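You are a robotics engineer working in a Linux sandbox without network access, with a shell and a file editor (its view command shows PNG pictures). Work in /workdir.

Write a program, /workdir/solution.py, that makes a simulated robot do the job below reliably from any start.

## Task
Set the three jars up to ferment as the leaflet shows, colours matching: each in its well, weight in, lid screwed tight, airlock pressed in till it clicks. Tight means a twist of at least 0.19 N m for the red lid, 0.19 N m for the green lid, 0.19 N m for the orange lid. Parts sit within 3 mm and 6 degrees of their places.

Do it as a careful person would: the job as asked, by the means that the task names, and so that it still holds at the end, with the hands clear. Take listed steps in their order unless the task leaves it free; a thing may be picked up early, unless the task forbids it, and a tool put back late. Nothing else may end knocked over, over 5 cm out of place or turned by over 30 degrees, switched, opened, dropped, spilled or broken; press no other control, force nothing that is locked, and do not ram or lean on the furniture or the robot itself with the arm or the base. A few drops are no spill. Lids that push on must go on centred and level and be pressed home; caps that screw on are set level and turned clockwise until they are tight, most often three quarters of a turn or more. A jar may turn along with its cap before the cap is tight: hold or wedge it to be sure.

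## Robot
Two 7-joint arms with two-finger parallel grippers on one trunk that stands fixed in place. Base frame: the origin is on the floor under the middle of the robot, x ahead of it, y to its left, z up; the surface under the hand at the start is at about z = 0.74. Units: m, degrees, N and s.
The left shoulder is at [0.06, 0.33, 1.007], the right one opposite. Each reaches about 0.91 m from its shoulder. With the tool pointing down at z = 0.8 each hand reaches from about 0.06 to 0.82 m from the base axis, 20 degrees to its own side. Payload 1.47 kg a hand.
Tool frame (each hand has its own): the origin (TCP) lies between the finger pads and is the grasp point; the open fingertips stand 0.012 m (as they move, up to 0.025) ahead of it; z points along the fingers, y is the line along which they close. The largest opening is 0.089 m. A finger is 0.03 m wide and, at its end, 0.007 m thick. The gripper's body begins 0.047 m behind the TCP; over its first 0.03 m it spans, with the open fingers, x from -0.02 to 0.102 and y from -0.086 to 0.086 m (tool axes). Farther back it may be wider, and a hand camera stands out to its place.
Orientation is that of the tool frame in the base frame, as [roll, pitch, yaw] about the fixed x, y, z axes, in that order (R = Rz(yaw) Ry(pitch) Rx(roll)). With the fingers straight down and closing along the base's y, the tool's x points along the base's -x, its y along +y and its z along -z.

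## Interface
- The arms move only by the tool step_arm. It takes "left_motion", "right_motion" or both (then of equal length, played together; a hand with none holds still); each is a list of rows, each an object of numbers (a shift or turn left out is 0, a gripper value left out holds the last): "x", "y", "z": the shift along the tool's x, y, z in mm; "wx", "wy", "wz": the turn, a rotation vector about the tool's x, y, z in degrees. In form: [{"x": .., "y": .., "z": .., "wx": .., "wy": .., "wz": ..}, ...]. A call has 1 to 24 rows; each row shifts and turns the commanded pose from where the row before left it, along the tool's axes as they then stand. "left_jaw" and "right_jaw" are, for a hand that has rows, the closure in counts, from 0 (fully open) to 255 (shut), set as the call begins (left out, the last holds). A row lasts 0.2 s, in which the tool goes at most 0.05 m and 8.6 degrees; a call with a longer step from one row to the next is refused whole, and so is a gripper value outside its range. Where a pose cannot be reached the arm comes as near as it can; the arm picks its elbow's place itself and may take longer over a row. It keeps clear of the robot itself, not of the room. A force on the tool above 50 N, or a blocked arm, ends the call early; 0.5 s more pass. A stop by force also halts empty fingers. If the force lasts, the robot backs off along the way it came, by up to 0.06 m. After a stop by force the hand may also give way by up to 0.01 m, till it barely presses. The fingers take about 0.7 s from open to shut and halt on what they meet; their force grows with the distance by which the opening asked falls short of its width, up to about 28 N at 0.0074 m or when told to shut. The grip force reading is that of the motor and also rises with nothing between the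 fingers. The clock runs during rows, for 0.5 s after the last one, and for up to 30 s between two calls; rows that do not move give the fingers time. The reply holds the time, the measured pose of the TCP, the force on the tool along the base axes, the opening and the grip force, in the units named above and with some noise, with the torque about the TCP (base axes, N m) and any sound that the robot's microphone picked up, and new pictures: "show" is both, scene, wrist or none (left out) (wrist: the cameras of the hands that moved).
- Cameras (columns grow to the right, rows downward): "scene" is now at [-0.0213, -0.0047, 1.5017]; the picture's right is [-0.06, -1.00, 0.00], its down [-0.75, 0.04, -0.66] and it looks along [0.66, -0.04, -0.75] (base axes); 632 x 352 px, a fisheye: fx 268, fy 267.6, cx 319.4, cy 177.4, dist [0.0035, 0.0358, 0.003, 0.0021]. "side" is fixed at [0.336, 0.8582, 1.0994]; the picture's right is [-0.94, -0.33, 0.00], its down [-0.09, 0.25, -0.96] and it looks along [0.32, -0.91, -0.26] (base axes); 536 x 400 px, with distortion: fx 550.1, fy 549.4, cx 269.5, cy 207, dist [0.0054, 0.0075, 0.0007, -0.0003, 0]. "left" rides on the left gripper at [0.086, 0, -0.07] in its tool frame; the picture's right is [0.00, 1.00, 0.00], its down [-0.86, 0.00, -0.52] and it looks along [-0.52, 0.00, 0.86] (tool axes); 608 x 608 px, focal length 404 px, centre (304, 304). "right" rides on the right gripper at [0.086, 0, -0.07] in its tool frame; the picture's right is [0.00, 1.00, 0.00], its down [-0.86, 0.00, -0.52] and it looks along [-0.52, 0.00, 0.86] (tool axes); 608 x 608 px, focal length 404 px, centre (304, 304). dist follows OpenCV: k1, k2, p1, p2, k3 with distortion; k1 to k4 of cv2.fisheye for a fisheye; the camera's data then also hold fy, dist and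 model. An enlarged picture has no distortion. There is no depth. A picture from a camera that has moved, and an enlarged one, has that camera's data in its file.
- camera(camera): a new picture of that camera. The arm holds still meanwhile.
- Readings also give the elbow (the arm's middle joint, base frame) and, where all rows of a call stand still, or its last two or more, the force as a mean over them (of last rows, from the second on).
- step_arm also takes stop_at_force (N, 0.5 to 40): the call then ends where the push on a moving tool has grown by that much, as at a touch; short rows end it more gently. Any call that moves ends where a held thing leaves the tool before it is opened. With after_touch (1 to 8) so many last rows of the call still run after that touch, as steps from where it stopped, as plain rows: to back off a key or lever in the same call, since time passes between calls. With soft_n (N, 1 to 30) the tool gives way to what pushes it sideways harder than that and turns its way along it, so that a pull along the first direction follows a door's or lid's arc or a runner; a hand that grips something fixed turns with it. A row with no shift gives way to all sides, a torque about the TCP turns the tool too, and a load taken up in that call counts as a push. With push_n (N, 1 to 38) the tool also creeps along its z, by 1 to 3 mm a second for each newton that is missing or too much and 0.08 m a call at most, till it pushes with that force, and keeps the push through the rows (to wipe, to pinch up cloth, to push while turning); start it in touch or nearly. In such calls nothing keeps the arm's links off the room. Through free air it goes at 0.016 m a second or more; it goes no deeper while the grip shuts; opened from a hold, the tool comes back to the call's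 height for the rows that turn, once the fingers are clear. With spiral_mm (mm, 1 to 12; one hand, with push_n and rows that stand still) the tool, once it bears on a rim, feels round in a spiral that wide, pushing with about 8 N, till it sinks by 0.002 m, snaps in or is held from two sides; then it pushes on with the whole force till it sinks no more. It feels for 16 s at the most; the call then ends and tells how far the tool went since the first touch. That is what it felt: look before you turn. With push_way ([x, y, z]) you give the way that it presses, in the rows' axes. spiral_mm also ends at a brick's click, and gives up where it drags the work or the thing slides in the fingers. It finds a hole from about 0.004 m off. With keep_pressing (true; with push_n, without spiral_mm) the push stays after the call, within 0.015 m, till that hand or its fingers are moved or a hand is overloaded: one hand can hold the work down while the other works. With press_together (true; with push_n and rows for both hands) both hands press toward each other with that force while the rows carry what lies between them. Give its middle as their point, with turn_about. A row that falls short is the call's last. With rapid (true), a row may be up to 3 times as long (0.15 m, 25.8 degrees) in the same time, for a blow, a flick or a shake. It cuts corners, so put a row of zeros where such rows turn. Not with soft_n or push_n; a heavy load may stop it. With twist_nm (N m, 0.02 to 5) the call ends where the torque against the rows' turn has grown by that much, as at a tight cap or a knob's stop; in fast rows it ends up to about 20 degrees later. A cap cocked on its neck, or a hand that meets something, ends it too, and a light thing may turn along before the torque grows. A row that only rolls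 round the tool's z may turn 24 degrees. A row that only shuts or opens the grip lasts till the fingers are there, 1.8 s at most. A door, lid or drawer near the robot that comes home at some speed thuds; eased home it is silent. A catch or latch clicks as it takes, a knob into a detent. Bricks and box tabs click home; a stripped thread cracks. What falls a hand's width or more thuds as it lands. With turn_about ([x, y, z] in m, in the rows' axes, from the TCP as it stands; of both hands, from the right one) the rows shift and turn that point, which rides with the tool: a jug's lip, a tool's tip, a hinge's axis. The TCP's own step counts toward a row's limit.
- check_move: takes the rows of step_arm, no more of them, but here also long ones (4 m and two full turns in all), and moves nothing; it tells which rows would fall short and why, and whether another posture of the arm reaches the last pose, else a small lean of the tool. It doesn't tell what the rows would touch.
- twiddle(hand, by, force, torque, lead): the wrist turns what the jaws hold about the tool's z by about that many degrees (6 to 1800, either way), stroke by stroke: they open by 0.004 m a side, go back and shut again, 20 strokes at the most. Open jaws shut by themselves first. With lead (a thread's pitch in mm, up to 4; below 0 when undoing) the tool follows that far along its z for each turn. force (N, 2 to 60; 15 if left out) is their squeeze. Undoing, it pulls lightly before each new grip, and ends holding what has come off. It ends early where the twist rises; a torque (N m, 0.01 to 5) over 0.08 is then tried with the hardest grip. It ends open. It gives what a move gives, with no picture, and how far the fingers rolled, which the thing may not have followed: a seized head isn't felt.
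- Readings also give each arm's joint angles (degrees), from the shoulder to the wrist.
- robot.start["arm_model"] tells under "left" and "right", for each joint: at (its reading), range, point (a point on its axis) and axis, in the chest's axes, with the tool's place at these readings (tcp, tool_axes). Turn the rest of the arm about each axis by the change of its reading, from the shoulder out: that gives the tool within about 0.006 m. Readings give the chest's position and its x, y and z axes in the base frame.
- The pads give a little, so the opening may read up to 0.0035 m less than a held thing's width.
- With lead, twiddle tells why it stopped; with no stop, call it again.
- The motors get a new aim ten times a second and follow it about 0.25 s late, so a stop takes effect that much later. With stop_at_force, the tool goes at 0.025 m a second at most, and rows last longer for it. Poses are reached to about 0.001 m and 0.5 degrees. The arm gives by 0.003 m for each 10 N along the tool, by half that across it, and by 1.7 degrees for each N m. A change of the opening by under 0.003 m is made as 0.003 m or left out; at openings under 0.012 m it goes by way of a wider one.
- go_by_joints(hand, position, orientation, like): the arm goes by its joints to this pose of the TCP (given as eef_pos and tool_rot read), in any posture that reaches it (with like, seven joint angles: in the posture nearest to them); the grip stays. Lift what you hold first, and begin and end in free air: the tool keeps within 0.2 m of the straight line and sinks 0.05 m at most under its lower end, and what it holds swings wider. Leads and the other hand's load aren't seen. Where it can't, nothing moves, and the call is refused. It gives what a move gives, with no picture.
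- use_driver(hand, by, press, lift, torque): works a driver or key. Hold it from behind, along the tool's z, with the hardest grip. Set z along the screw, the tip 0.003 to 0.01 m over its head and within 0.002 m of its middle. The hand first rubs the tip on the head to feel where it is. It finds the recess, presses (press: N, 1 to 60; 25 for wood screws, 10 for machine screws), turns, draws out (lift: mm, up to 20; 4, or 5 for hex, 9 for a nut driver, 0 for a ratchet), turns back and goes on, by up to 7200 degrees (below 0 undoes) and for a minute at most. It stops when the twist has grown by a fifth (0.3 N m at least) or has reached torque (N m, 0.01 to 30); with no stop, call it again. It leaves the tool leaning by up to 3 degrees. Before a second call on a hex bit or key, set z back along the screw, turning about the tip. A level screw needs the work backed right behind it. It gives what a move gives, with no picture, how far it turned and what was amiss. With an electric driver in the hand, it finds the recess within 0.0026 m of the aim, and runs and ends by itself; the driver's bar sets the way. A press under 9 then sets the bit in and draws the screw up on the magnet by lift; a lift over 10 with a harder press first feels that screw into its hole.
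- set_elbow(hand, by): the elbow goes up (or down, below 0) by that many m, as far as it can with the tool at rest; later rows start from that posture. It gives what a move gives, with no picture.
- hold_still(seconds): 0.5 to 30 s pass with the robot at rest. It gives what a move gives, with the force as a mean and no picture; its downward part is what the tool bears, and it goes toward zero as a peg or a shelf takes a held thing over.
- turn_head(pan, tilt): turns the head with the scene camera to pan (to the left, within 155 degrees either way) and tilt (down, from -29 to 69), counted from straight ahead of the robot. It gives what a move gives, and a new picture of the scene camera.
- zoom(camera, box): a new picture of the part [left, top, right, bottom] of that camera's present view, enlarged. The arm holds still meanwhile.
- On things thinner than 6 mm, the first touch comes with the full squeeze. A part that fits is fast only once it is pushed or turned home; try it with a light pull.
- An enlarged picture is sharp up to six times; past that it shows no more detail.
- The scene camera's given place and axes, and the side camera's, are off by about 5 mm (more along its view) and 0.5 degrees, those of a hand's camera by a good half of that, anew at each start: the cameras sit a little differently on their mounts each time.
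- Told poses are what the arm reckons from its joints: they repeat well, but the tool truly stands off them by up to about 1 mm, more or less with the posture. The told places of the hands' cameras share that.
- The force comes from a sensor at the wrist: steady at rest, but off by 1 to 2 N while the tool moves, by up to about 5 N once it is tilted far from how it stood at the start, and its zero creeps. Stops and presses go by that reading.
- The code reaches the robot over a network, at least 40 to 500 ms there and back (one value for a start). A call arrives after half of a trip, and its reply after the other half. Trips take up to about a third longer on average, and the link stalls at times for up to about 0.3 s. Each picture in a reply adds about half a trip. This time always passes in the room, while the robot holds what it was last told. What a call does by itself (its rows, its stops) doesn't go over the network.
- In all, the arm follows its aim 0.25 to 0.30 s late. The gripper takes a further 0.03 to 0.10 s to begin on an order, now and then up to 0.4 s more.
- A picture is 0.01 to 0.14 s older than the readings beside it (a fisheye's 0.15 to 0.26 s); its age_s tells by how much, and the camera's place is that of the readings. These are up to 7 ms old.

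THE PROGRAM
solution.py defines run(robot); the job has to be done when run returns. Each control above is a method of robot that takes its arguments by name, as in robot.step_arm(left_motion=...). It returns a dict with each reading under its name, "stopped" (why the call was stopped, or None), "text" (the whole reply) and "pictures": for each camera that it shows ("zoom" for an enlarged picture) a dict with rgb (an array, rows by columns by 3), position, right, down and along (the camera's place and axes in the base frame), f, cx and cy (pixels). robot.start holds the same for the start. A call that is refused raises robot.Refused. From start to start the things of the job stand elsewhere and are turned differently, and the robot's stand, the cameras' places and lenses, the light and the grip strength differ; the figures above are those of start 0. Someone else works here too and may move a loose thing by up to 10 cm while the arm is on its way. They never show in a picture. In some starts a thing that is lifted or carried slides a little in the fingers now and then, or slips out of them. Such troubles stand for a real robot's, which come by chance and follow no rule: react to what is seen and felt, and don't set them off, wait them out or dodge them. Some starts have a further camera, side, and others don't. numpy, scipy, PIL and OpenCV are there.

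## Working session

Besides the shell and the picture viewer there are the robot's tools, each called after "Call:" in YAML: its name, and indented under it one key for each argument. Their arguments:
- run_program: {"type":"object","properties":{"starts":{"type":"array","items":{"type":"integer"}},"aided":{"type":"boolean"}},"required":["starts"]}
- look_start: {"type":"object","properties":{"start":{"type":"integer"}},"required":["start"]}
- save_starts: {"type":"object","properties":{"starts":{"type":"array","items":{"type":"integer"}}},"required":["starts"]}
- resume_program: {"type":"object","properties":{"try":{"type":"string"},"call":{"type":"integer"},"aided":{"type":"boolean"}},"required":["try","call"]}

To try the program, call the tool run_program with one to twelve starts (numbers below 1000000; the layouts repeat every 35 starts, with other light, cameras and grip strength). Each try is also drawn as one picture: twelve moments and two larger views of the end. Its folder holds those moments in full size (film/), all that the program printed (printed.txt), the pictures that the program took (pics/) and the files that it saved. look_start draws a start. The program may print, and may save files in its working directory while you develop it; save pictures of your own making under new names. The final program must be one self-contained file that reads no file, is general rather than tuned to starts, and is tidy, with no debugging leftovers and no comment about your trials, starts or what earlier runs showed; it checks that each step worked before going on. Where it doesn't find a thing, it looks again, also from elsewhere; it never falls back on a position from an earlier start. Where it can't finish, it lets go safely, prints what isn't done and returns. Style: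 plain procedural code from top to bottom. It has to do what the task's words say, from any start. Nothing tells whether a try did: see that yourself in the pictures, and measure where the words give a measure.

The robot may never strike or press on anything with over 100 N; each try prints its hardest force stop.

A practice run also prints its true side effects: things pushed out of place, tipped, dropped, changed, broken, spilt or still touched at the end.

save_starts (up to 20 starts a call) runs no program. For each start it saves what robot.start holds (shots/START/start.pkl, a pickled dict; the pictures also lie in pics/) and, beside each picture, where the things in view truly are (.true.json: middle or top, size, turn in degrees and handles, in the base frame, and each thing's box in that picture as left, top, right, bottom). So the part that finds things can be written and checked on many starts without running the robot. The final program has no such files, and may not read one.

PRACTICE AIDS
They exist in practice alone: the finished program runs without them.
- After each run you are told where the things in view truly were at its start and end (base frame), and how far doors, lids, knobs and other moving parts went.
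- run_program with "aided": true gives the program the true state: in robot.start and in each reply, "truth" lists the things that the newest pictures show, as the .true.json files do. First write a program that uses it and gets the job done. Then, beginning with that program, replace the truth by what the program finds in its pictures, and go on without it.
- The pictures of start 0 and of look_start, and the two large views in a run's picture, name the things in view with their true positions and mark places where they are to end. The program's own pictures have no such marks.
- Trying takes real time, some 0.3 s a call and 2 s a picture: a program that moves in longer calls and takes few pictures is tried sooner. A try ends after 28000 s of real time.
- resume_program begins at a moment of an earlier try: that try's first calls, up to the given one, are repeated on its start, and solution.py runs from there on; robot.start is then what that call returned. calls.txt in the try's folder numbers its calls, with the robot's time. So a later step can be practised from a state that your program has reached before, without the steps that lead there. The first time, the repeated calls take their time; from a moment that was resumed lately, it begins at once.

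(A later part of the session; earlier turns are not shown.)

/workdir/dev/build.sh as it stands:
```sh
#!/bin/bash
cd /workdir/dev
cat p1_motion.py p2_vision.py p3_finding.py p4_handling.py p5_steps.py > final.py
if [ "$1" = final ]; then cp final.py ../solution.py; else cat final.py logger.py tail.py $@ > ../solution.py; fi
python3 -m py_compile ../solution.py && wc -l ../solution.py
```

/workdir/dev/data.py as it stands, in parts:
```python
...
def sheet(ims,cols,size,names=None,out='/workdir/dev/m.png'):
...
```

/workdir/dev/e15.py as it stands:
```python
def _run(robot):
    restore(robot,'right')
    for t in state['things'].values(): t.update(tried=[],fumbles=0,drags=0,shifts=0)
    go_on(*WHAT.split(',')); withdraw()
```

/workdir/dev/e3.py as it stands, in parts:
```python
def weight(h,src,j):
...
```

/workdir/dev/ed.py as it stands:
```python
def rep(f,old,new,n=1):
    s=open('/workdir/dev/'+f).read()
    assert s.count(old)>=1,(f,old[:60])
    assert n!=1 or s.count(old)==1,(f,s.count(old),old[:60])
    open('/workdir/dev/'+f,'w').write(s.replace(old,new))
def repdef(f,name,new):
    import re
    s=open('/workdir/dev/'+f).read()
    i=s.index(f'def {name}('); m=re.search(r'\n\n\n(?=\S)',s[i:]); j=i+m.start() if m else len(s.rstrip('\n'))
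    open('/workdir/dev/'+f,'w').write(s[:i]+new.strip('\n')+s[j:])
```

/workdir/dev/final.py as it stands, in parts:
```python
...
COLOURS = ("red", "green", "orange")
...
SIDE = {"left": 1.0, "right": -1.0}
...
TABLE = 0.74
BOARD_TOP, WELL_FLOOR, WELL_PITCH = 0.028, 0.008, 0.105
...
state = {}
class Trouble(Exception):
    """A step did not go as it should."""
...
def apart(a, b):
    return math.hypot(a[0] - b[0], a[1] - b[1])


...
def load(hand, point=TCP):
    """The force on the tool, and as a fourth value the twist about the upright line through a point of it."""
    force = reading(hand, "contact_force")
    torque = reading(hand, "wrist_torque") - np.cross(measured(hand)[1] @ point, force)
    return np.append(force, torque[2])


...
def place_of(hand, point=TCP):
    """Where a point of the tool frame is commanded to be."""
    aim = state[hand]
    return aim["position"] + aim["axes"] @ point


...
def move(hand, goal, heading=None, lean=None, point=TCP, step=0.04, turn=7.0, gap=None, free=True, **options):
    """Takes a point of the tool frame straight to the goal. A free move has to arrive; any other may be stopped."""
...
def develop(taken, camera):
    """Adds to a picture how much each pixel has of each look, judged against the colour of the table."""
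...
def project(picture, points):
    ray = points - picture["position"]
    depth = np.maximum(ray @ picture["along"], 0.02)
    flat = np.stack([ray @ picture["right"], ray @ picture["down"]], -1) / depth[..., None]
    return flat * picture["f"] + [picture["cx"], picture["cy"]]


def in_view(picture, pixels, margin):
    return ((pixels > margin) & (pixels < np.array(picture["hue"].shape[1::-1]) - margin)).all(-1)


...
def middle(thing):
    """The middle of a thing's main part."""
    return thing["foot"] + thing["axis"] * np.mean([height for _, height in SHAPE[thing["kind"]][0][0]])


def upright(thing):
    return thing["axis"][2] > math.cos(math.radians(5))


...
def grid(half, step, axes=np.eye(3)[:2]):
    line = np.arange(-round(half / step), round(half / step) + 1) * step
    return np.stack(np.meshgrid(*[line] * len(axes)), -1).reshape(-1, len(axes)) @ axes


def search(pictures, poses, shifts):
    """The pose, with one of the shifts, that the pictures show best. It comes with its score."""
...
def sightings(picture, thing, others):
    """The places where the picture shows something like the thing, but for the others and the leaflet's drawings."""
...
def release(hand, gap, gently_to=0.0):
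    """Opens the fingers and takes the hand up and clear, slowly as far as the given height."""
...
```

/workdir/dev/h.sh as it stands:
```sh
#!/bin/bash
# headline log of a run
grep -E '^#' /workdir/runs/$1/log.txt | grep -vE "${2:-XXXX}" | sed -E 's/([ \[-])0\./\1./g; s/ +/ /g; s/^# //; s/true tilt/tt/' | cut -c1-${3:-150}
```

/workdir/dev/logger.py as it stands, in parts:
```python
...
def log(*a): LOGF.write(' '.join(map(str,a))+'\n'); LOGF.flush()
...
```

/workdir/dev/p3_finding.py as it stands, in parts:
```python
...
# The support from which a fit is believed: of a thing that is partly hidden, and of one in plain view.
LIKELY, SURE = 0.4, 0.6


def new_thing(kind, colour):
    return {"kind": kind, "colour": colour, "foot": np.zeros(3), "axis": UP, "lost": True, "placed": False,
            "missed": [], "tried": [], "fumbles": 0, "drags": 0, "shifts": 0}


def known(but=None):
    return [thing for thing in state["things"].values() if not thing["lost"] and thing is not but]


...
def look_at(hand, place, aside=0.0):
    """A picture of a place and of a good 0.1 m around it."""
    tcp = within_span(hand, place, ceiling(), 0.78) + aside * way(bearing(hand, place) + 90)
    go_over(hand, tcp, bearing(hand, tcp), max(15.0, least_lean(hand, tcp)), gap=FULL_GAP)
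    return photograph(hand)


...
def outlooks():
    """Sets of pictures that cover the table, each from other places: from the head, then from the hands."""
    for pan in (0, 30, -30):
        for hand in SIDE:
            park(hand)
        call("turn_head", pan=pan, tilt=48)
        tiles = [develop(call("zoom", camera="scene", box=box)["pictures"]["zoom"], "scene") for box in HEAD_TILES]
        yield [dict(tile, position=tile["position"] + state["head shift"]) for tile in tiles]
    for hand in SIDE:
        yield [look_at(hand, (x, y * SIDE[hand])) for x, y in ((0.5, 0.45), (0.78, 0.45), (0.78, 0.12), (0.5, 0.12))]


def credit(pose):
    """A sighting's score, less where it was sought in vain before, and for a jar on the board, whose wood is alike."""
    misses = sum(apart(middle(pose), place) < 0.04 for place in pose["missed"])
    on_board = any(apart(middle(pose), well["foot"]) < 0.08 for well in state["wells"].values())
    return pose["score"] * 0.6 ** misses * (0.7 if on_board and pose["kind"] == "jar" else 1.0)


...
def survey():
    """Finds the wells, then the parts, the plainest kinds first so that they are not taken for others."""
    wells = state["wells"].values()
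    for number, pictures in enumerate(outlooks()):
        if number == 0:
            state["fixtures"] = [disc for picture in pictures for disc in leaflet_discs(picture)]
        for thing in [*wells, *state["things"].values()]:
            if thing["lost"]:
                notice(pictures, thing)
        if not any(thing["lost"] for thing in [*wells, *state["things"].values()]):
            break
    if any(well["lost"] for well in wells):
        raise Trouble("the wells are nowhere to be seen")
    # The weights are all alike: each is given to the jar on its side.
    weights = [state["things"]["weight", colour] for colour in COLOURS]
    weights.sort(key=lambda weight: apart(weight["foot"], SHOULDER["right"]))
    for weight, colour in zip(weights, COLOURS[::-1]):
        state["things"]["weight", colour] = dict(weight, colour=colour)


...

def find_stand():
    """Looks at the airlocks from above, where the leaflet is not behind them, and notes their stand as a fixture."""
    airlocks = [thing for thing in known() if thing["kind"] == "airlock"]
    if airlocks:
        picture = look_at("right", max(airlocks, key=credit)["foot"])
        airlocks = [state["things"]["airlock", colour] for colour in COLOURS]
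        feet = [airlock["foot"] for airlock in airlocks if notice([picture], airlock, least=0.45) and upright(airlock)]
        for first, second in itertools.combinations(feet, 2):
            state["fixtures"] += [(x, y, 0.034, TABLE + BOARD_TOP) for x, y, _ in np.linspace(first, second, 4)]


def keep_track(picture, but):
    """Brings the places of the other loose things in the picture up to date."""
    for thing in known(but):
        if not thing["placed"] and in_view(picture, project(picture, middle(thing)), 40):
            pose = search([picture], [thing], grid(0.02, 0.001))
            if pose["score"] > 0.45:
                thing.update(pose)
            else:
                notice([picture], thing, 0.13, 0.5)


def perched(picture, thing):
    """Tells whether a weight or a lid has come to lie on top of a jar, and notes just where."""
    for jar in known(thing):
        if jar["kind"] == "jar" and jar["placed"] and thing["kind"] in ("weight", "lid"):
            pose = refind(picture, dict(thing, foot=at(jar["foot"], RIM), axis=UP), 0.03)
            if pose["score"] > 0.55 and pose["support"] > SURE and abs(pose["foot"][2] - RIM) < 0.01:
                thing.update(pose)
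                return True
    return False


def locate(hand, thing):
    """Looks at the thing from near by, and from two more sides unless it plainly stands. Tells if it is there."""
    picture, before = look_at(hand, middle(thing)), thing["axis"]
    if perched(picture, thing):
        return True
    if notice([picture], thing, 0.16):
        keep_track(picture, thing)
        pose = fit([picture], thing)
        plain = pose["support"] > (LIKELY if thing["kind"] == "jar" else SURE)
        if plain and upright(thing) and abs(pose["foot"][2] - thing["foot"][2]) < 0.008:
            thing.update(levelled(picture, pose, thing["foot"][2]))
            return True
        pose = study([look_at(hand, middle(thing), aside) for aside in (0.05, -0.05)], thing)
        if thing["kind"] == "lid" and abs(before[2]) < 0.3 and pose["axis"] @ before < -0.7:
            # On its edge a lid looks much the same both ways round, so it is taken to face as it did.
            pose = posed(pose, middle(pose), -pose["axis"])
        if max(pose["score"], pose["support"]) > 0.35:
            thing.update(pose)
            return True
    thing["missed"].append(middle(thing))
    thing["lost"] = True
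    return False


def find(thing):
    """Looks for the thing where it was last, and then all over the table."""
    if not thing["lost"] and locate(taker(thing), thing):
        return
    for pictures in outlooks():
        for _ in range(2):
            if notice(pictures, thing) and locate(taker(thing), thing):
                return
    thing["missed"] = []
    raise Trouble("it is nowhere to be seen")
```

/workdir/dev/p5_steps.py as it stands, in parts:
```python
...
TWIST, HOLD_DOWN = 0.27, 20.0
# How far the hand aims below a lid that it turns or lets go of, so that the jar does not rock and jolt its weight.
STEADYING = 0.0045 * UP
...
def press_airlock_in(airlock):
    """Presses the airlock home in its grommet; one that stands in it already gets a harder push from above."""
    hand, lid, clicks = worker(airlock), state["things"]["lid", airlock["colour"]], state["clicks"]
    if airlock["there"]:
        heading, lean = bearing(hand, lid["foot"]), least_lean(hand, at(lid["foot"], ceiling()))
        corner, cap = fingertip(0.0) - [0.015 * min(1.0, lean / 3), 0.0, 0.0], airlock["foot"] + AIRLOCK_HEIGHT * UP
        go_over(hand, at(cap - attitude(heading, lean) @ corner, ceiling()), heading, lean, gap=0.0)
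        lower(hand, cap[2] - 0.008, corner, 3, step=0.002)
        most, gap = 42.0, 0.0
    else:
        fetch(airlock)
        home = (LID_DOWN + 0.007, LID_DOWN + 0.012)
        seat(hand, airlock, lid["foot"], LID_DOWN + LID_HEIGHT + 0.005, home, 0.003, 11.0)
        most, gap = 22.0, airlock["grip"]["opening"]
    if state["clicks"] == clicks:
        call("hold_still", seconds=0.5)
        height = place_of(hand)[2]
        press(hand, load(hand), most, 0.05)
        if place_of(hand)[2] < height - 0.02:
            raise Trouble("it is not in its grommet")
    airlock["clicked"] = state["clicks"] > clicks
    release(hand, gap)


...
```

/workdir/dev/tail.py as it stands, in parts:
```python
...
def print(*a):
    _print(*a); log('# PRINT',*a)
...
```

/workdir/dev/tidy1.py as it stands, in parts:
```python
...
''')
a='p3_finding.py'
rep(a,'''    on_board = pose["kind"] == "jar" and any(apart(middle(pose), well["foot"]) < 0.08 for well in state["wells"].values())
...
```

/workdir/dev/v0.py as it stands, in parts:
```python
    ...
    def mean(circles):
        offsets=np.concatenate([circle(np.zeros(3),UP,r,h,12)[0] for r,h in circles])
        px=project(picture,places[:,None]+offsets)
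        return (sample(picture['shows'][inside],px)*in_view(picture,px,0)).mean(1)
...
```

```bash
cd /workdir/dev; python3 - <<'E'
from ed import rep,repdef
f='p3_finding.py'
rep(f,'''LIKELY, SURE = 0.4, 0.6
''','''LIKELY, SURE = 0.4, 0.6
# The scores from which a sighting counts, standing and fallen: many an edge looks somewhat like a part on its side.
PLAIN, FAINT = (0.45, 0.57), (0.3, 0.3)
''')
rep(f,'''"missed": [], "tried": [],''','''"sought": False, "missed": [], "tried": [],''')
repdef(f,'notice','''
def notice(pictures, thing, least, within=math.inf):
    """Takes the best sighting, within so many m of where the thing was, for its pose. Tells whether there is one."""
    found = [pose for picture in pictures for pose in sightings(picture, thing, known(thing))
             if credit(pose) > least[0 if upright(pose) else 1] and apart(middle(pose), middle(thing)) < within]
    if found:
        thing.update(max(found, key=credit), lost=False)
    return bool(found)
''')
rep(f,'''            if thing["lost"]:
                notice(pictures, thing)
''','''            if thing["lost"]:
                notice(pictures, thing, PLAIN)
''')
s=open(f).read()
i,j,k=s.index('def find_stand'),s.index('def keep_track'),s.index('def perched')
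s=s[:i]+'''def keep_track(picture, but=None):
    """Brings the places of the other loose things up to date, as far as the picture shows them."""
    for thing in known(but):
        if not thing["placed"] and in_view(picture, project(picture, middle(thing)), 40):
            pose = search([picture], [thing], grid(0.02, 0.001))
            if pose["score"] > 0.45:
                thing.update(pose)
            else:
                notice([picture], thing, PLAIN, 0.13)
    for thing in state["things"].values():
        if thing["lost"] and thing is not but:
            notice([picture], thing, PLAIN)


def standing_airlocks():
    return [thing["foot"] for thing in known() if thing["kind"] == "airlock" and upright(thing)]


def find_stand():
    """Looks at the airlocks from above, where the leaflet is not behind them, and notes their stand as a fixture."""
    if standing_airlocks():
        keep_track(look_at("right", np.mean(standing_airlocks(), 0)))
    for first, second in itertools.combinations(standing_airlocks(), 2):
        state["fixtures"] += [(x, y, 0.034, TABLE + BOARD_TOP) for x, y, _ in np.linspace(first, second, 4)]


'''+s[k:]
open(f,'w').write(s)
rep(f,'notice([picture], thing, 0.16)','notice([picture], thing, FAINT, 0.16)')
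rep(f,'''        if max(pose["score"], pose["support"]) > 0.35:
''','''        # A poor likeness will do only once the whole table has been searched for a better one.
        if max(pose["score"], pose["support"]) > (0.35 if thing["sought"] else 0.55):
''')
rep(f,'if notice(pictures, thing) and locate','if notice(pictures, thing, FAINT) and locate')
rep(f,'''    thing["missed"] = []
    raise Trouble("it is nowhere to be seen")''','''    thing.update(sought=True, missed=[])
    raise Trouble("it is nowhere to be seen")''')
rep('e15.py','fumbles=0','sought=False,fumbles=0')
E
grep -n "notice(" p?_*.py | cut -c1-140; awk 'length>120' p?_*.py; cat > t54.py <<'E'
# the survey's first outlook on every saved pair of head tiles
exec(open('/workdir/dev/off2.py').read())
import multiprocessing as mp
def one(d):
    run=os.path.basename(d); fs=sorted(glob.glob(d+'/pics/*_zoom.json'))[:2]
    if len(fs)<2 or int(os.path.basename(fs[0])[:3])>9: return None
    state.update(table={},fixtures=[]); state['wells']={c:new_thing('well',c) for c in COLOURS}
    state['things']={(k,c):new_thing(k,c) for k in ('lid','airlock','weight','jar') for c in COLOURS[::-1]}
    P=[]
    for f in fs:
        t=json.load(open(f)); t['rgb']=cv2.imread(f[:-4]+'png')[...,::-1].copy(); P.append(develop(t,'scene'))
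    for th in [*state['wells'].values(),*state['things'].values()]: notice(P,th,PLAIN)
    A=[*state['wells'].values(),*state['things'].values()]
    F=[t['foot'] for t in known() if t['kind']=='airlock']
    return run,[(t['colour'],t['kind']) for t in A if t['lost']],[(t['colour'],t['kind'],round(t['score'],2)) for t in A if not t['lost'] and not upright(t)],min(t.get('score',0) for t in state['wells'].values()),max([apart(a,b) for a in F for b in F],default=0)
if __name__=='__main__':
    D=[d for d in sorted(glob.glob('/workdir/runs/0*_start*')) if int(os.path.basename(d)[:3])>=31]
    D=list({d.split('start')[1]:d for d in D}.values())
    with mp.Pool(2) as p: R=[r for r in p.map(one,D,2) if r]
    print(len(R),'wells',np.sort([r[3] for r in R])[:6].round(2),'airlock spread',np.sort([r[4] for r in R])[-3:].round(3))
    for r in R:
        if r[1] or r[2]: print(r[:3])
E
OMP_NUM_THREADS=1 timeout 570 python3 t54.py
```

```text
p3_finding.py:132:def notice(pictures, thing, least, within=math.inf):
p3_finding.py:158:                notice(pictures, thing, PLAIN)
p3_finding.py:214:                notice([picture], thing, PLAIN, 0.13)
p3_finding.py:217:            notice([picture], thing, PLAIN)
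p3_finding.py:248:    if notice([picture], thing, FAINT, 0.16):
p3_finding.py:274:            if notice(pictures, thing, FAINT) and locate(taker(thing), thing):
69 wells [0.   0.   0.   0.   0.   0.45] airlock spread [0.143 0.143 0.144]
('035_start143', [('red', 'well')], [])
('041_start177', [('orange', 'well')], [])
('042_start188', [('red', 'jar')], [])
('042_start190', [('orange', 'well')], [])
('042_start213', [('red', 'well')], [])
('044_start215', [('red', 'airlock')], [])
('044_start222', [('green', 'airlock')], [])
('044_start223', [('red', 'jar')], [])
('046_start24', [('red', 'well')], [])
('047_start29', [('orange', 'airlock')], [])
```

```bash
cd /workdir/dev; cat > t55.py <<'E'
exec(open('/workdir/dev/off2.py').read())
ims=[];names=[]
for run,key in (('035_start143',('well','red')),('041_start177',('well','orange')),('042_start188',('jar','red')),('042_start190',('well','orange')),('042_start213',('well','red')),('044_start223',('jar','red')),('046_start24',('well','red'))):
    state.update(table={},fixtures=[],things={}); state['wells']={c:new_thing('well',c) for c in COLOURS}
    fs=sorted(glob.glob(f'/workdir/runs/{run}/pics/*_zoom.json')); P=[]
    for f in fs[:2]:
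        t=json.load(open(f)); t['rgb']=cv2.imread(f[:-4]+'png')[...,::-1].copy(); P.append(develop(t,'scene')); P[-1]['rgb']=t['rgb']
    print(run,key,[os.path.basename(f)[:3] for f in fs[:6]],[(round(s['score'],2),s['foot'].round(3),bool(upright(s))) for p in P for s in sightings(p,new_thing(*key),[])])
    ims.append(P[0]['rgb'][:400]); names.append(run)
sheet(ims,4,400,names)
E
python3 t55.py
```

```text
035_start143 ('well', 'red') ['005', '006'] [(0.41, array([0.671, 0.052, 0.768]), True)]
041_start177 ('well', 'orange') ['005', '006'] [(0.45, array([ 0.713, -0.161,  0.768]), True)]
042_start188 ('jar', 'red') ['005', '006'] [(0.55, array([0.83 , 0.185, 0.74 ]), True), (0.43, array([0.807, 0.173, 0.772]), False), (0.47, array([0.867, 0.193, 0.763]), False), (0.55, array([ 0.516, -0.403,  0.74 ]), True), (0.55, array([ 0.514, -0.445,  0.772]), False), (0.65, array([ 0.535, -0.408,  0.763]), False)]
042_start190 ('well', 'orange') ['005', '006', '008', '009', '011', '012'] [(0.4, array([ 0.708, -0.148,  0.768]), True)]
042_start213 ('well', 'red') ['005', '006', '008', '009'] []
044_start223 ('jar', 'red') ['005', '006'] [(0.54, array([0.858, 0.213, 0.74 ]), True), (0.42, array([0.838, 0.202, 0.772]), False), (0.45, array([0.896, 0.228, 0.763]), False), (0.54, array([ 0.542, -0.394,  0.74 ]), True), (0.57, array([ 0.54 , -0.435,  0.772]), False), (0.65, array([ 0.559, -0.4  ,  0.763]), False)]
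046_start24 ('well', 'red') ['005', '006', '008', '009'] []
```

View /workdir/dev/m.png

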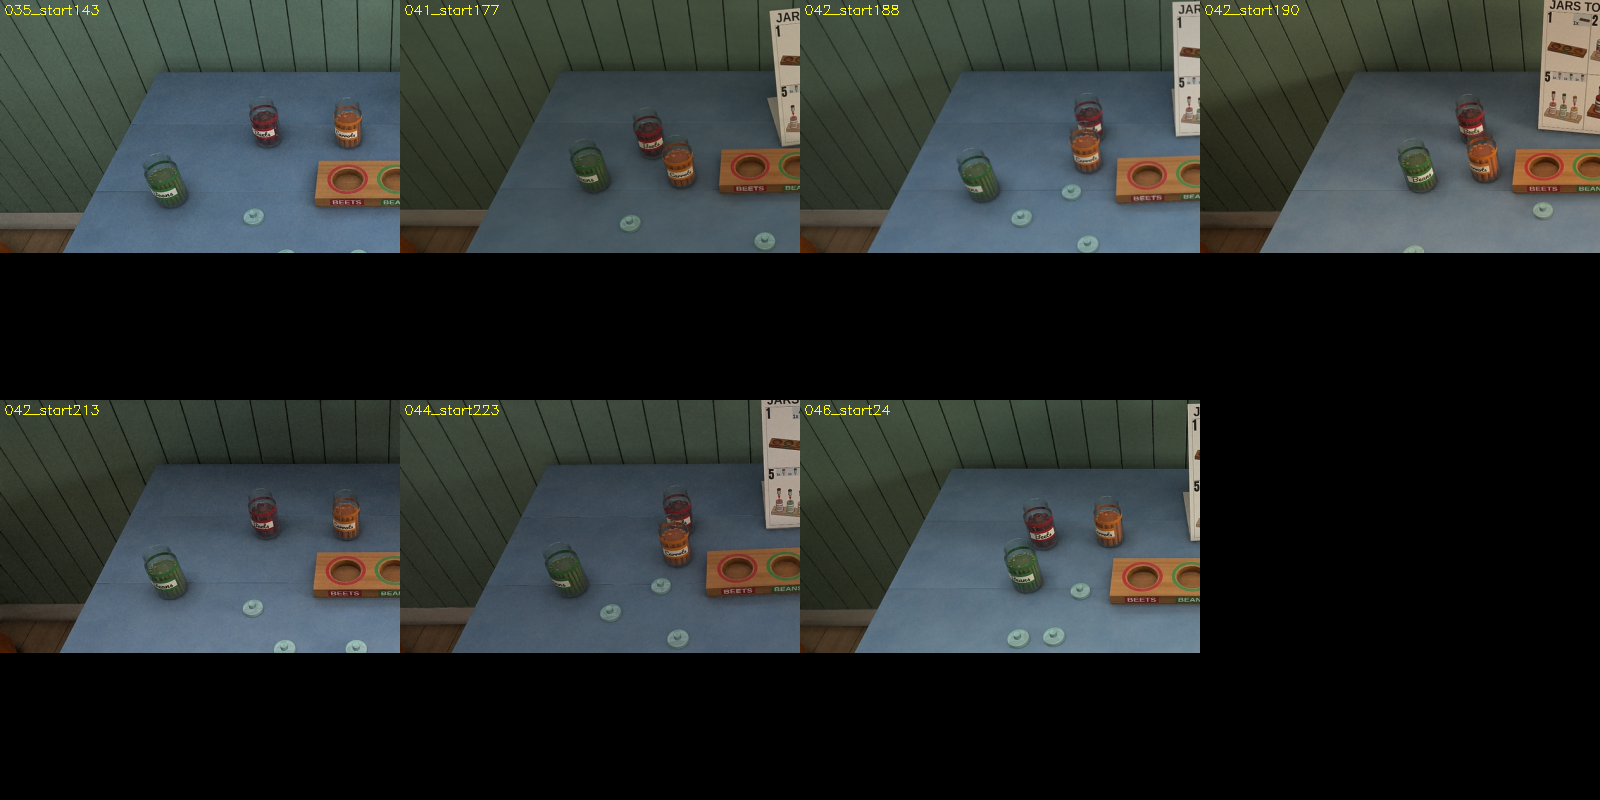

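```bash
cd /workdir/dev; python3 - <<'E'
from ed import rep
rep('p3_finding.py','''                notice(pictures, thing, PLAIN)
''','''                notice(pictures, thing, FAINT if thing["kind"] == "well" else PLAIN)
''')
E
cat > t56.py <<'E'
exec(open('/workdir/dev/off2.py').read())
for run in ('035_start143','041_start177','042_start190','042_start213','046_start24'):
    for hand in ('right','left'):
        state.update(table={},fixtures=[],things={}); state['wells']={c:new_thing('well',c) for c in COLOURS}
        f=[f for f in sorted(glob.glob(f'/workdir/runs/{run}/pics/*_{hand}.json')) if '000' not in f][0]
        t=json.load(open(f)); t['rgb']=cv2.imread(f[:-4]+'png')[...,::-1].copy(); P=develop(t,hand)
        print(run,hand,[(notice([P],w,FAINT),round(w.get('score',0),2),w['foot'][:2].round(3).tolist()) for w in state['wells'].values()])
E
python3 t56.py; ./build.sh
```

```text
035_start143 right [(False, 0, [0.0, 0.0]), (True, 0.66, [0.686, -0.051]), (True, 0.84, [0.686, -0.157])]
035_start143 left [(True, 0.89, [0.686, 0.052]), (True, 0.62, [0.687, -0.054]), (False, 0, [0.0, 0.0])]
041_start177 right [(False, 0, [0.0, 0.0]), (True, 0.76, [0.717, -0.059]), (True, 0.73, [0.72, -0.161])]
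041_start177 left [(True, 0.82, [0.716, 0.053]), (True, 0.67, [0.719, -0.052]), (False, 0, [0.0, 0.0])]
042_start190 right [(False, 0, [0.0, 0.0]), (False, 0, [0.0, 0.0]), (False, 0, [0.0, 0.0])]
042_start190 left [(False, 0, [0.0, 0.0]), (False, 0, [0.0, 0.0]), (False, 0, [0.0, 0.0])]
042_start213 right [(False, 0, [0.0, 0.0]), (True, 0.8, [0.686, -0.047]), (True, 0.81, [0.686, -0.153])]
042_start213 left [(True, 0.82, [0.683, 0.053]), (True, 0.61, [0.684, -0.052]), (False, 0, [0.0, 0.0])]
046_start24 right [(False, 0, [0.0, 0.0]), (True, 0.69, [0.685, -0.046]), (True, 0.77, [0.685, -0.152])]
046_start24 left [(True, 0.84, [0.691, 0.06]), (True, 0.58, [0.692, -0.045]), (False, 0, [0.0, 0.0])]
1623 ../solution.py
```

Call:
run_program:
  starts: [29,188,190,222]
  aided: true

```text
start 29: the program ran to its end; ended at 993 s after 619 calls; force stops 0; side effects: none; picture: runs/048_start29/film.png
truly, at the start (base frame, m): jar board middle [0.685, -0.05, 0.754], turned -90.0 degrees; beet jar middle [0.831, 0.158, 0.794], turned -62.0 degrees; glass weight middle [0.457, 0.218, 0.751], turned -104.0 degrees; bean jar middle [0.796, 0.376, 0.794], turned -108.0 degrees; glass weight middle [0.599, 0.245, 0.751], turned -82.0 degrees; carrot jar middle [0.687, 0.196, 0.794], turned -110.0 degrees; glass weight middle [0.578, 0.059, 0.751], turned -84.0 degrees; red lid middle [0.531, -0.456, 0.75], turned -60.0 degrees; red airlock middle [0.761, -0.367, 0.793], turned -91.0 degrees; green lid middle [0.526, -0.254, 0.75], turned -112.0 degrees; green airlock middle [0.76, -0.437, 0.793], turned -91.0 degrees; orange lid middle [0.652, -0.278, 0.75], turned -78.0 degrees; orange airlock middle [0.762, -0.297, 0.793], turned -91.0 degrees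; airlock stand middle [0.761, -0.367, 0.754], turned -91.0 degrees; leaflet middle [0.912, -0.302, 0.873], turned -88.0 degrees
truly, at the end (base frame, m): jar board middle [0.686, -0.049, 0.754], turned -90.0 degrees; beet jar middle [0.687, 0.056, 0.802], turned -74.0 degrees; glass weight middle [0.687, -0.049, 0.829], turned -142.0 degrees; bean jar middle [0.686, -0.048, 0.802], turned -141.0 degrees; glass weight middle [0.686, 0.056, 0.829], turned -94.0 degrees; carrot jar middle [0.687, -0.154, 0.802], turned -139.0 degrees; glass weight middle [0.685, -0.156, 0.829], turned -120.0 degrees; red lid middle [0.687, 0.056, 0.854], turned -60.0 degrees; red airlock middle [0.687, 0.056, 0.89], turned 0.0 degrees; green lid middle [0.686, -0.048, 0.854], turned -145.0 degrees; green airlock middle [0.686, -0.048, 0.89], turned -54.0 degrees; orange lid middle [0.687, -0.154, 0.854], turned -46.0 degrees; orange airlock middle [0.687, -0.154, 0.89], turned -74.0 degrees
All three jars are set up.
calls 619 t 993.4 real 1306 cpu 50

start 188: the program ran to its end; ended at 993 s after 615 calls; force stops 0; side effects: none; picture: runs/048_start188/film.png
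truly, at the start (base frame, m): jar board middle [0.698, -0.043, 0.754], turned -87.0 degrees; beet jar middle [0.85, 0.201, 0.794], turned -87.0 degrees; glass weight middle [0.591, 0.315, 0.751], turned -92.0 degrees; bean jar middle [0.666, 0.41, 0.794], turned -122.0 degrees; glass weight middle [0.663, 0.224, 0.751], turned -117.0 degrees; carrot jar middle [0.751, 0.198, 0.794], turned -84.0 degrees; glass weight middle [0.525, 0.172, 0.751], turned -100.0 degrees; red lid middle [0.564, -0.423, 0.75], turned -98.0 degrees; red airlock middle [0.716, -0.398, 0.793], turned -104.0 degrees; green lid middle [0.489, -0.292, 0.75], turned -68.0 degrees; green airlock middle [0.7, -0.466, 0.793], turned -104.0 degrees; orange lid middle [0.575, -0.195, 0.75], turned -114.0 degrees; orange airlock middle [0.733, -0.33, 0.793], turned -104.0 degrees
truly, at the end (base frame, m): jar board middle [0.699, -0.042, 0.754], turned -87.0 degrees; beet jar middle [0.695, 0.063, 0.802], turned -98.0 degrees; glass weight middle [0.696, 0.063, 0.829], turned -119.0 degrees; bean jar middle [0.699, -0.042, 0.802], turned -177.0 degrees; glass weight middle [0.699, -0.043, 0.829], turned -161.0 degrees; carrot jar middle [0.705, -0.146, 0.802], turned -107.0 degrees; glass weight middle [0.705, -0.145, 0.829], turned -132.0 degrees; red lid middle [0.695, 0.063, 0.854], turned -93.0 degrees; red airlock middle [0.695, 0.063, 0.89], turned -115.0 degrees; green lid middle [0.699, -0.042, 0.854], turned -96.0 degrees; green airlock middle [0.699, -0.042, 0.89], turned -64.0 degrees; orange lid middle [0.705, -0.146, 0.854], turned -124.0 degrees; orange airlock middle [0.705, -0.146, 0.89], turned -85.0 degrees; airlock stand middle [0.716, -0.398, 0.754], turned -104.0 degrees
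All three jars are set up.
calls 615 t 992.8 real 1361 cpu 58

start 190: the program ran to its end; ended at 943 s after 579 calls; force stops 0; side effects: none; picture: runs/048_start190/film.png
truly, at the start (base frame, m): jar board middle [0.721, -0.048, 0.754], turned -90.0 degrees; beet jar middle [0.846, 0.23, 0.794], turned -86.0 degrees; glass weight middle [0.503, 0.299, 0.751], turned -84.0 degrees; bean jar middle [0.695, 0.322, 0.794], turned -63.0 degrees; glass weight middle [0.481, 0.183, 0.751], turned -116.0 degrees; carrot jar middle [0.724, 0.187, 0.794], turned -117.0 degrees; glass weight middle [0.613, 0.057, 0.751], turned -108.0 degrees; red lid middle [0.457, -0.339, 0.75], turned -63.0 degrees; red airlock middle [0.741, -0.402, 0.793], turned -99.0 degrees; green lid middle [0.64, -0.374, 0.75], turned -62.0 degrees; green airlock middle [0.73, -0.471, 0.793], turned -99.0 degrees; orange lid middle [0.557, -0.268, 0.75], turned -99.0 degrees; orange airlock middle [0.752, -0.333, 0.793], turned -99.0 degrees
truly, at the end (base frame, m): jar board middle [0.722, -0.047, 0.754], turned -90.0 degrees; beet jar middle [0.721, 0.058, 0.802], turned -130.0 degrees; glass weight middle [0.722, 0.059, 0.829], turned -127.0 degrees; bean jar middle [0.722, -0.046, 0.802], turned -95.0 degrees; glass weight middle [0.723, -0.151, 0.829], turned -152.0 degrees; carrot jar middle [0.723, -0.152, 0.802], turned -158.0 degrees; glass weight middle [0.722, -0.045, 0.829], turned -131.0 degrees; red lid middle [0.721, 0.058, 0.854], turned -87.0 degrees; red airlock middle [0.721, 0.058, 0.89], turned -129.0 degrees; green lid middle [0.722, -0.046, 0.854], turned -122.0 degrees; green airlock middle [0.722, -0.046, 0.89], turned -57.0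 degrees; orange lid middle [0.723, -0.152, 0.854], turned -129.0 degrees; orange airlock middle [0.723, -0.152, 0.89], turned -84.0 degrees
All three jars are set up.
calls 579 t 942.8 real 1278 cpu 48

start 222: the program ran to its end; ended at 1158 s after 655 calls; force stops 0; side effects: none; picture: runs/048_start222/film.png
truly, at the start (base frame, m): jar board middle [0.685, -0.05, 0.754], turned -90.0 degrees; beet jar middle [0.876, 0.27, 0.794], turned -47.0 degrees; glass weight middle [0.675, 0.242, 0.751], turned -74.0 degrees; bean jar middle [0.637, 0.409, 0.794], turned -114.0 degrees; glass weight middle [0.501, 0.239, 0.751], turned -85.0 degrees; carrot jar middle [0.827, 0.108, 0.794], turned -68.0 degrees; glass weight middle [0.503, 0.097, 0.751], turned -80.0 degrees; red lid middle [0.645, -0.493, 0.75], turned -92.0 degrees; red airlock middle [0.74, -0.364, 0.793], turned -80.0 degrees; green lid middle [0.607, -0.379, 0.75], turned -53.0 degrees; green airlock middle [0.752, -0.433, 0.793], turned -80.0 degrees; orange lid middle [0.521, -0.201, 0.75], turned -65.0 degrees; orange airlock middle [0.728, -0.295, 0.793], turned -80.0 degrees; airlock stand middle [0.74, -0.364, 0.754], turned -80.0 degrees
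truly, at the end (base frame, m): jar board middle [0.686, -0.049, 0.754], turned -90.0 degrees; beet jar middle [0.687, 0.057, 0.802], turned -68.0 degrees; glass weight middle [0.686, 0.058, 0.829], turned -88.0 degrees; bean jar middle [0.686, -0.048, 0.802], turned -165.0 degrees; glass weight middle [0.684, -0.048, 0.829], turned 90.0 degrees; carrot jar middle [0.686, -0.153, 0.802], turned -88.0 degrees; glass weight middle [0.686, -0.153, 0.829], turned -111.0 degrees; red lid middle [0.687, 0.057, 0.854], turned -88.0 degrees; red airlock middle [0.687, 0.057, 0.89], turned -3.0 degrees; green lid middle [0.686, -0.048, 0.854], turned -40.0 degrees; green airlock middle [0.686, -0.048, 0.89], turned -41.0 degrees; orange lid middle [0.686, -0.153, 0.854], turned -104.0 degrees; orange airlock middle [0.686, -0.153, 0.89], turned -64.0 degrees
The green weight: it slipped out of the fingers.
All three jars are set up.
calls 655 t 1157.5 real 1495 cpu 58
```

```bash
cd /workdir/dev; for s in 29 188 190 222; do echo == $s; ./h.sh 048_start$s | grep -E "^(stand|survey .* (LOST|tilt [1-9]))|study|RECOVER|False .* tilt" | cut -c1-110 | head -12; done; cat > t57.py <<'E'
import sys,pickle,glob,re,numpy as np,os
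JN={'red':'beet jar','green':'bean jar','orange':'carrot jar'}
def series(run,c):
    d='/workdir/runs/'+run; P={p['n']:p for p in pickle.load(open(d+'/pics.pkl','rb'))}; n=None; out=[]
    for l in open(d+'/log.txt'):
        if l.startswith('  PIC'): n=int(l.split()[1])
        m=re.match(r'# LOOK (\w+) (\w+) (\w+)',l)
        if m and m[1]!='jar_is_set':
            T=P[n]['truth']; j=[t for t in T if t['name']==JN[c]]
            w=j and [w for w in T if 'weight' in w['name'] and np.hypot(*(np.array(w['centre'])-j[0]['centre'])[:2])<0.012]
            if w: out.append(f"{m[1][0]}{m[3][0]}{m[2][0]}:{np.round((np.array(w[0]['centre'])-j[0]['centre'])[:2]*1e3).astype(int).tolist()}".replace(' ',''))
    return out
if __name__=='__main__':
    for run,c in (('041_start181','orange'),('044_start225','orange'),('048_start29','orange'),('048_start222','green')): print(run,c,*series(run,c))
    for d in sorted(glob.glob('/workdir/runs/04[1248]_start*')):
        S=[t for p in pickle.load(open(d+'/pics.pkl','rb')) for t in p['truth'] if t['name']=='airlock stand']
        if S: print(os.path.basename(d)[4:].replace('start',''),'%.0f/%.0f'%(1e3*np.hypot(*(np.array(S[-1]['centre'])-S[0]['centre'])[:2]),S[-1]['yaw']-S[0]['yaw']),end='; ')
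E
python3 t57.py
```

```text
== 29
survey orange airlock [. . .] tilt .0 sc .00 sup .00 err [-762. 297. -751.5] tt 0 z .752 LOST
stand red airlock [ .7603 -.3677 .752 ] tilt .0 sc .68 sup .00 err [-.7 -.7 .5] tt 0 z .752
stand green airlock [ .7601 -.4379 .752 ] tilt .0 sc .69 sup .00 err [ .1 -.9 .5] tt 0 z .752
stand orange airlock [ .7607 -.2961 .752 ] tilt .0 sc .65 sup .00 err [-1.3 .9 .5] tt 0 z .752
LOOK weight_is_in False red weight [.6866 .0511 .818 ] tilt .0 sc .89 sup .99 err [ .6 -1.9 . ] tt 0 z .818
LOOK weight_is_in False red weight [.6848 .0512 .818 ] tilt .0 sc .89 sup .99 err [ .8 -1.8 . ] tt 0 z .818
LOOK weight_is_in False orange weight [ .6849 -.157 .818 ] tilt .0 sc .90 sup 1.00 err [-1.1 -1. . ] tt 0 z .8
LOOK airlock_is_home False red airlock [.6855 .0547 .848 ] tilt .0 sc .77 sup 1.00 err [-.5 -1.3 -1.5] tt 0 z 
LOOK airlock_is_home False green airlock [ .6853 -.0498 .848 ] tilt .0 sc .77 sup 1.00 err [-.7 -1.8 -1.5] tt 
LOOK airlock_is_home False orange airlock [ .6852 -.1543 .848 ] tilt .0 sc .67 sup .97 err [-.8 -.3 -1.5] tt 0
== 188
stand red airlock [ .718 -.3964 .752 ] tilt .0 sc .74 sup .00 err [2. 1.6 .5] tt 0 z .752
stand green airlock [ .7011 -.4648 .752 ] tilt .0 sc .59 sup .00 err [1.1 1.2 .5] tt 0 z .752
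stand orange airlock [ .7334 -.3287 .752 ] tilt .0 sc .64 sup .00 err [.4 1.3 .5] tt 0 z .752
LOOK weight_is_in False green weight [ .6993 -.0408 .818 ] tilt .0 sc .92 sup 1.00 err [.3 .2 . ] tt 0 z .818
LOOK airlock_is_home False red airlock [.6951 .0646 .848 ] tilt .0 sc .73 sup 1.00 err [ .1 .6 -1.5] tt 0 z .8
LOOK airlock_is_home False orange airlock [ .7052 -.1463 .848 ] tilt .0 sc .64 sup 1.00 err [ .2 -.3 -1.5] tt 
== 190
stand red airlock [ .7407 -.402 .752 ] tilt .0 sc .66 sup .00 err [-.3 . .5] tt 0 z .752
stand green airlock [ .73 -.4709 .752 ] tilt .0 sc .64 sup .00 err [-. .1 .5] tt 0 z .752
stand orange airlock [ .7515 -.3331 .752 ] tilt .0 sc .68 sup .00 err [-.5 -.1 .5] tt 0 z .752
LOOK weight_is_in False red weight [.7232 .0557 .818 ] tilt .0 sc .92 sup 1.00 err [ .2 -.3 . ] tt 0 z .818
LOOK airlock_is_home False red airlock [.7199 .0592 .848 ] tilt .0 sc .70 sup .99 err [-1.1 1.2 -1.5] tt 0 z .
LOOK airlock_is_home False green airlock [ .7216 -.046 .848 ] tilt .0 sc .63 sup .98 err [-.4 . -1.5] tt 0 z .
LOOK airlock_is_home False orange airlock [ .7226 -.1511 .848 ] tilt .0 sc .65 sup .93 err [-.4 .9 -1.5] tt 0 
== 222
stand red airlock [ .7403 -.3653 .752 ] tilt .0 sc .83 sup .00 err [ .3 -1.3 .5] tt 0 z .752
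stand green airlock [ .7521 -.4343 .752 ] tilt .0 sc .74 sup .00 err [ .1 -1.3 .5] tt 0 z .752
stand orange airlock [ .7283 -.2962 .752 ] tilt .0 sc .76 sup .00 err [ .3 -1.2 .5] tt 0 z .752
LOOK weight_is_in False red weight [.6885 .0529 .818 ] tilt .0 sc .90 sup .99 err [ 1.5 -2.1 . ] tt 0 z .818
LOOK weight_is_in False red weight [.6895 .0502 .818 ] tilt .0 sc .90 sup .99 err [ 1.5 -1.8 . ] tt 0 z .818
RECOVER
LOOK weight_is_in False green weight [ .6862 -.0511 .818 ] tilt .0 sc .87 sup 1.00 err [ .2 -.1 . ] tt 0 z .81
LOOK weight_is_in False green weight [ .6834 -.0489 .818 ] tilt .0 sc .87 sup 1.00 err [.4 .1 . ] tt 0 z .818
LOOK weight_is_in False green weight [ .6849 -.0482 .818 ] tilt .0 sc .87 sup 1.00 err [-.1 -.2 . ] tt 0 z .81
LOOK weight_is_in False orange weight [ .6848 -.1521 .818 ] tilt .0 sc .88 sup 1.00 err [ .8 -.1 . ] tt 0 z .8
LOOK airlock_is_home False red airlock [.6862 .0571 .848 ] tilt .0 sc .80 sup 1.00 err [ .2 .1 -1.5] tt 0 z .8
LOOK airlock_is_home False orange airlock [ .686 -.1537 .848 ] tilt .0 sc .73 sup 1.00 err [ 1. -.7 -1.5] tt 0
041_start181 orange woF:[2,-2] woT:[-1,-1] lrF:[-1,-1] lrT:[-1,-1] lgF:[-1,-1] lgT:[0,-1] loF:[0,-1] loT:[0,-2] arF:[0,-2] arT:[0,-2] agF:[0,-2] agT:[0,-2] aoF:[0,-2] aoF:[-2,-2] aoT:[-2,-2]
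044_start225 orange woF:[0,-1] woT:[0,1] lrF:[0,1] lrT:[0,1] lgF:[0,1] lgT:[0,2] loF:[0,2] loT:[-2,1] arF:[-2,1] arT:[-2,1] agF:[-2,1] agT:[-2,1] aoF:[-2,1] aoT:[-3,1]
048_start29 orange woF:[1,-1] woT:[0,-1] lrF:[0,-1] lrT:[-1,-1] lgF:[-1,-1] lgT:[-1,-1] loF:[-1,-1] loT:[-2,-2] arF:[-2,-2] arF:[-2,-2] arT:[-1,-2] agF:[-1,-2] agF:[-1,-2] agT:[-1,-2] aoF:[-1,-2] aoF:[-2,-2] aoT:[-2,-2]
048_start222 green wgF:[2,-1] wgF:[-1,1] wgF:[1,2] wgT:[-1,0] woF:[-1,0] woF:[-1,0] woT:[-1,0] lrF:[-1,0] lrT:[-1,0] lgF:[-1,0] lgT:[-1,0] loF:[-1,0] loT:[-1,0] arF:[-1,0] arF:[-1,0] arT:[-1,0] agF:[-1,0] agT:[-1,0] aoF:[-1,0] aoF:[-1,0] aoT:[-2,0]
175 0/-1; 176 0/0; 177 0/0; 178 0/0; 179 0/0; 180 0/0; 181 0/0; 182 0/0; 183 0/0; 184 0/0; 185 312/-111; 186 0/0; 187 0/0; 188 0/0; 189 1/0; 190 0/0; 191 0/0; 192 0/0; 193 0/0; 194 0/0; 210 0/0; 211 0/0; 212 0/0; 213 0/0; 214 0/0; 215 1/0; 216 0/0; 217 0/0; 218 0/0; 219 0/0; 220 0/0; 221 0/0; 222 0/0; 223 0/0; 224 0/0; 225 0/0; 188 0/0; 190 0/0; 222 0/0; 29 0/0; 
```

```bash
cd /workdir/dev; python3 - <<'E'
from ed import rep
rep('p3_finding.py','''    for hand in SIDE:
        yield [look_at(hand, (x, y * SIDE[hand])) for x, y in ((0.5, 0.45), (0.78, 0.45), (0.78, 0.12), (0.5, 0.12))]
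''','''    for hand, x in itertools.product(SIDE, (0.78, 0.5)):
        yield [look_at(hand, (x, y * SIDE[hand])) for y in (0.5, 0.3, 0.1)]
''')
E
cat > t58.py <<'E'
exec(open('t57.py').read().split("if __name__")[0])
import collections,json
D=collections.defaultdict(list); END=[]
for d in sorted(sum([glob.glob(f'/workdir/runs/{r}_start*') for r in sys.argv[1:]],[])):
    for c in JN:
        S=[(s.split(':')[0],np.array(json.loads(s.split(':')[1]))) for s in series(os.path.basename(d),c)]
        own=[k for k,_ in S]; firsts=0
        for (a,p),(b,q) in zip(S,S[1:]):
            if a[0]=='w' and a[1]==c[0] and a[2]=='F': continue
            if a[1]==c[0] and a[2]=='F':
                if a[0]=='a': firsts+=1
                key='lid' if a[0]=='l' else ('airlock 1st '+('click' if b[2]=='T' else 'no click') if firsts==1 else 'airlock 2nd')
            elif a[2]=='F': key='other '+a[0]
            else: key='idle'
            D[key].append(q-p)
        if S: END.append(np.hypot(*S[-1][1]))
for k,v in sorted(D.items()):
    v=np.array(v); r=np.hypot(*v.T); print(f'{k:22}',len(v),'mean',v.mean(0).round(2),'ms',(r**2).mean().round(2),'>=2:',(r>=2).sum(),'moved',(r>0).mean().round(2))
print(len(END),np.sort(END)[-10:].round(1))
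E
python3 t58.py 041 042 044 048
```

```text
airlock 1st click      53 mean [ 0.06 -0.09] ms 0.57 >=2: 0 moved 0.43
airlock 1st no click   64 mean [ 0.06 -0.09] ms 0.72 >=2: 4 moved 0.48
airlock 2nd            66 mean [-0.06  0.02] ms 0.41 >=2: 0 moved 0.36
idle                   819 mean [0. 0.] ms 0.0 >=2: 0 moved 0.0
lid                    122 mean [-0.25 -0.11] ms 1.11 >=2: 5 moved 0.75
other a                366 mean [0. 0.] ms 0.18 >=2: 0 moved 0.17
other l                244 mean [0.05 0.02] ms 0.64 >=2: 0 moved 0.55
other w                186 mean [0.01 0.  ] ms 0.02 >=2: 0 moved 0.02
117 [2.  2.  2.  2.2 2.2 2.2 2.2 2.8 2.8 3.2]
```

```bash
cd /workdir/dev; python3 - <<'E'
from ed import rep
f='p5_steps.py'
rep(f,'''    airlock["clicked"] = state["clicks"] > clicks
    release(hand, gap)
''','''    move(hand, place_of(hand) - STEADYING, step=0.002, free=False)
    airlock["clicked"] = state["clicks"] > clicks
    release(hand, gap)
''')
rep(f,'# How far the hand aims below a lid that it turns or lets go of, so that the jar does not rock and jolt its weight.','# How far the hand aims below a part that it turns or lets go of, so that the jar does not rock and jolt its weight.')
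E
awk 'length>120' p?_*.py; ./build.sh
```

```text
1624 ../solution.py
```

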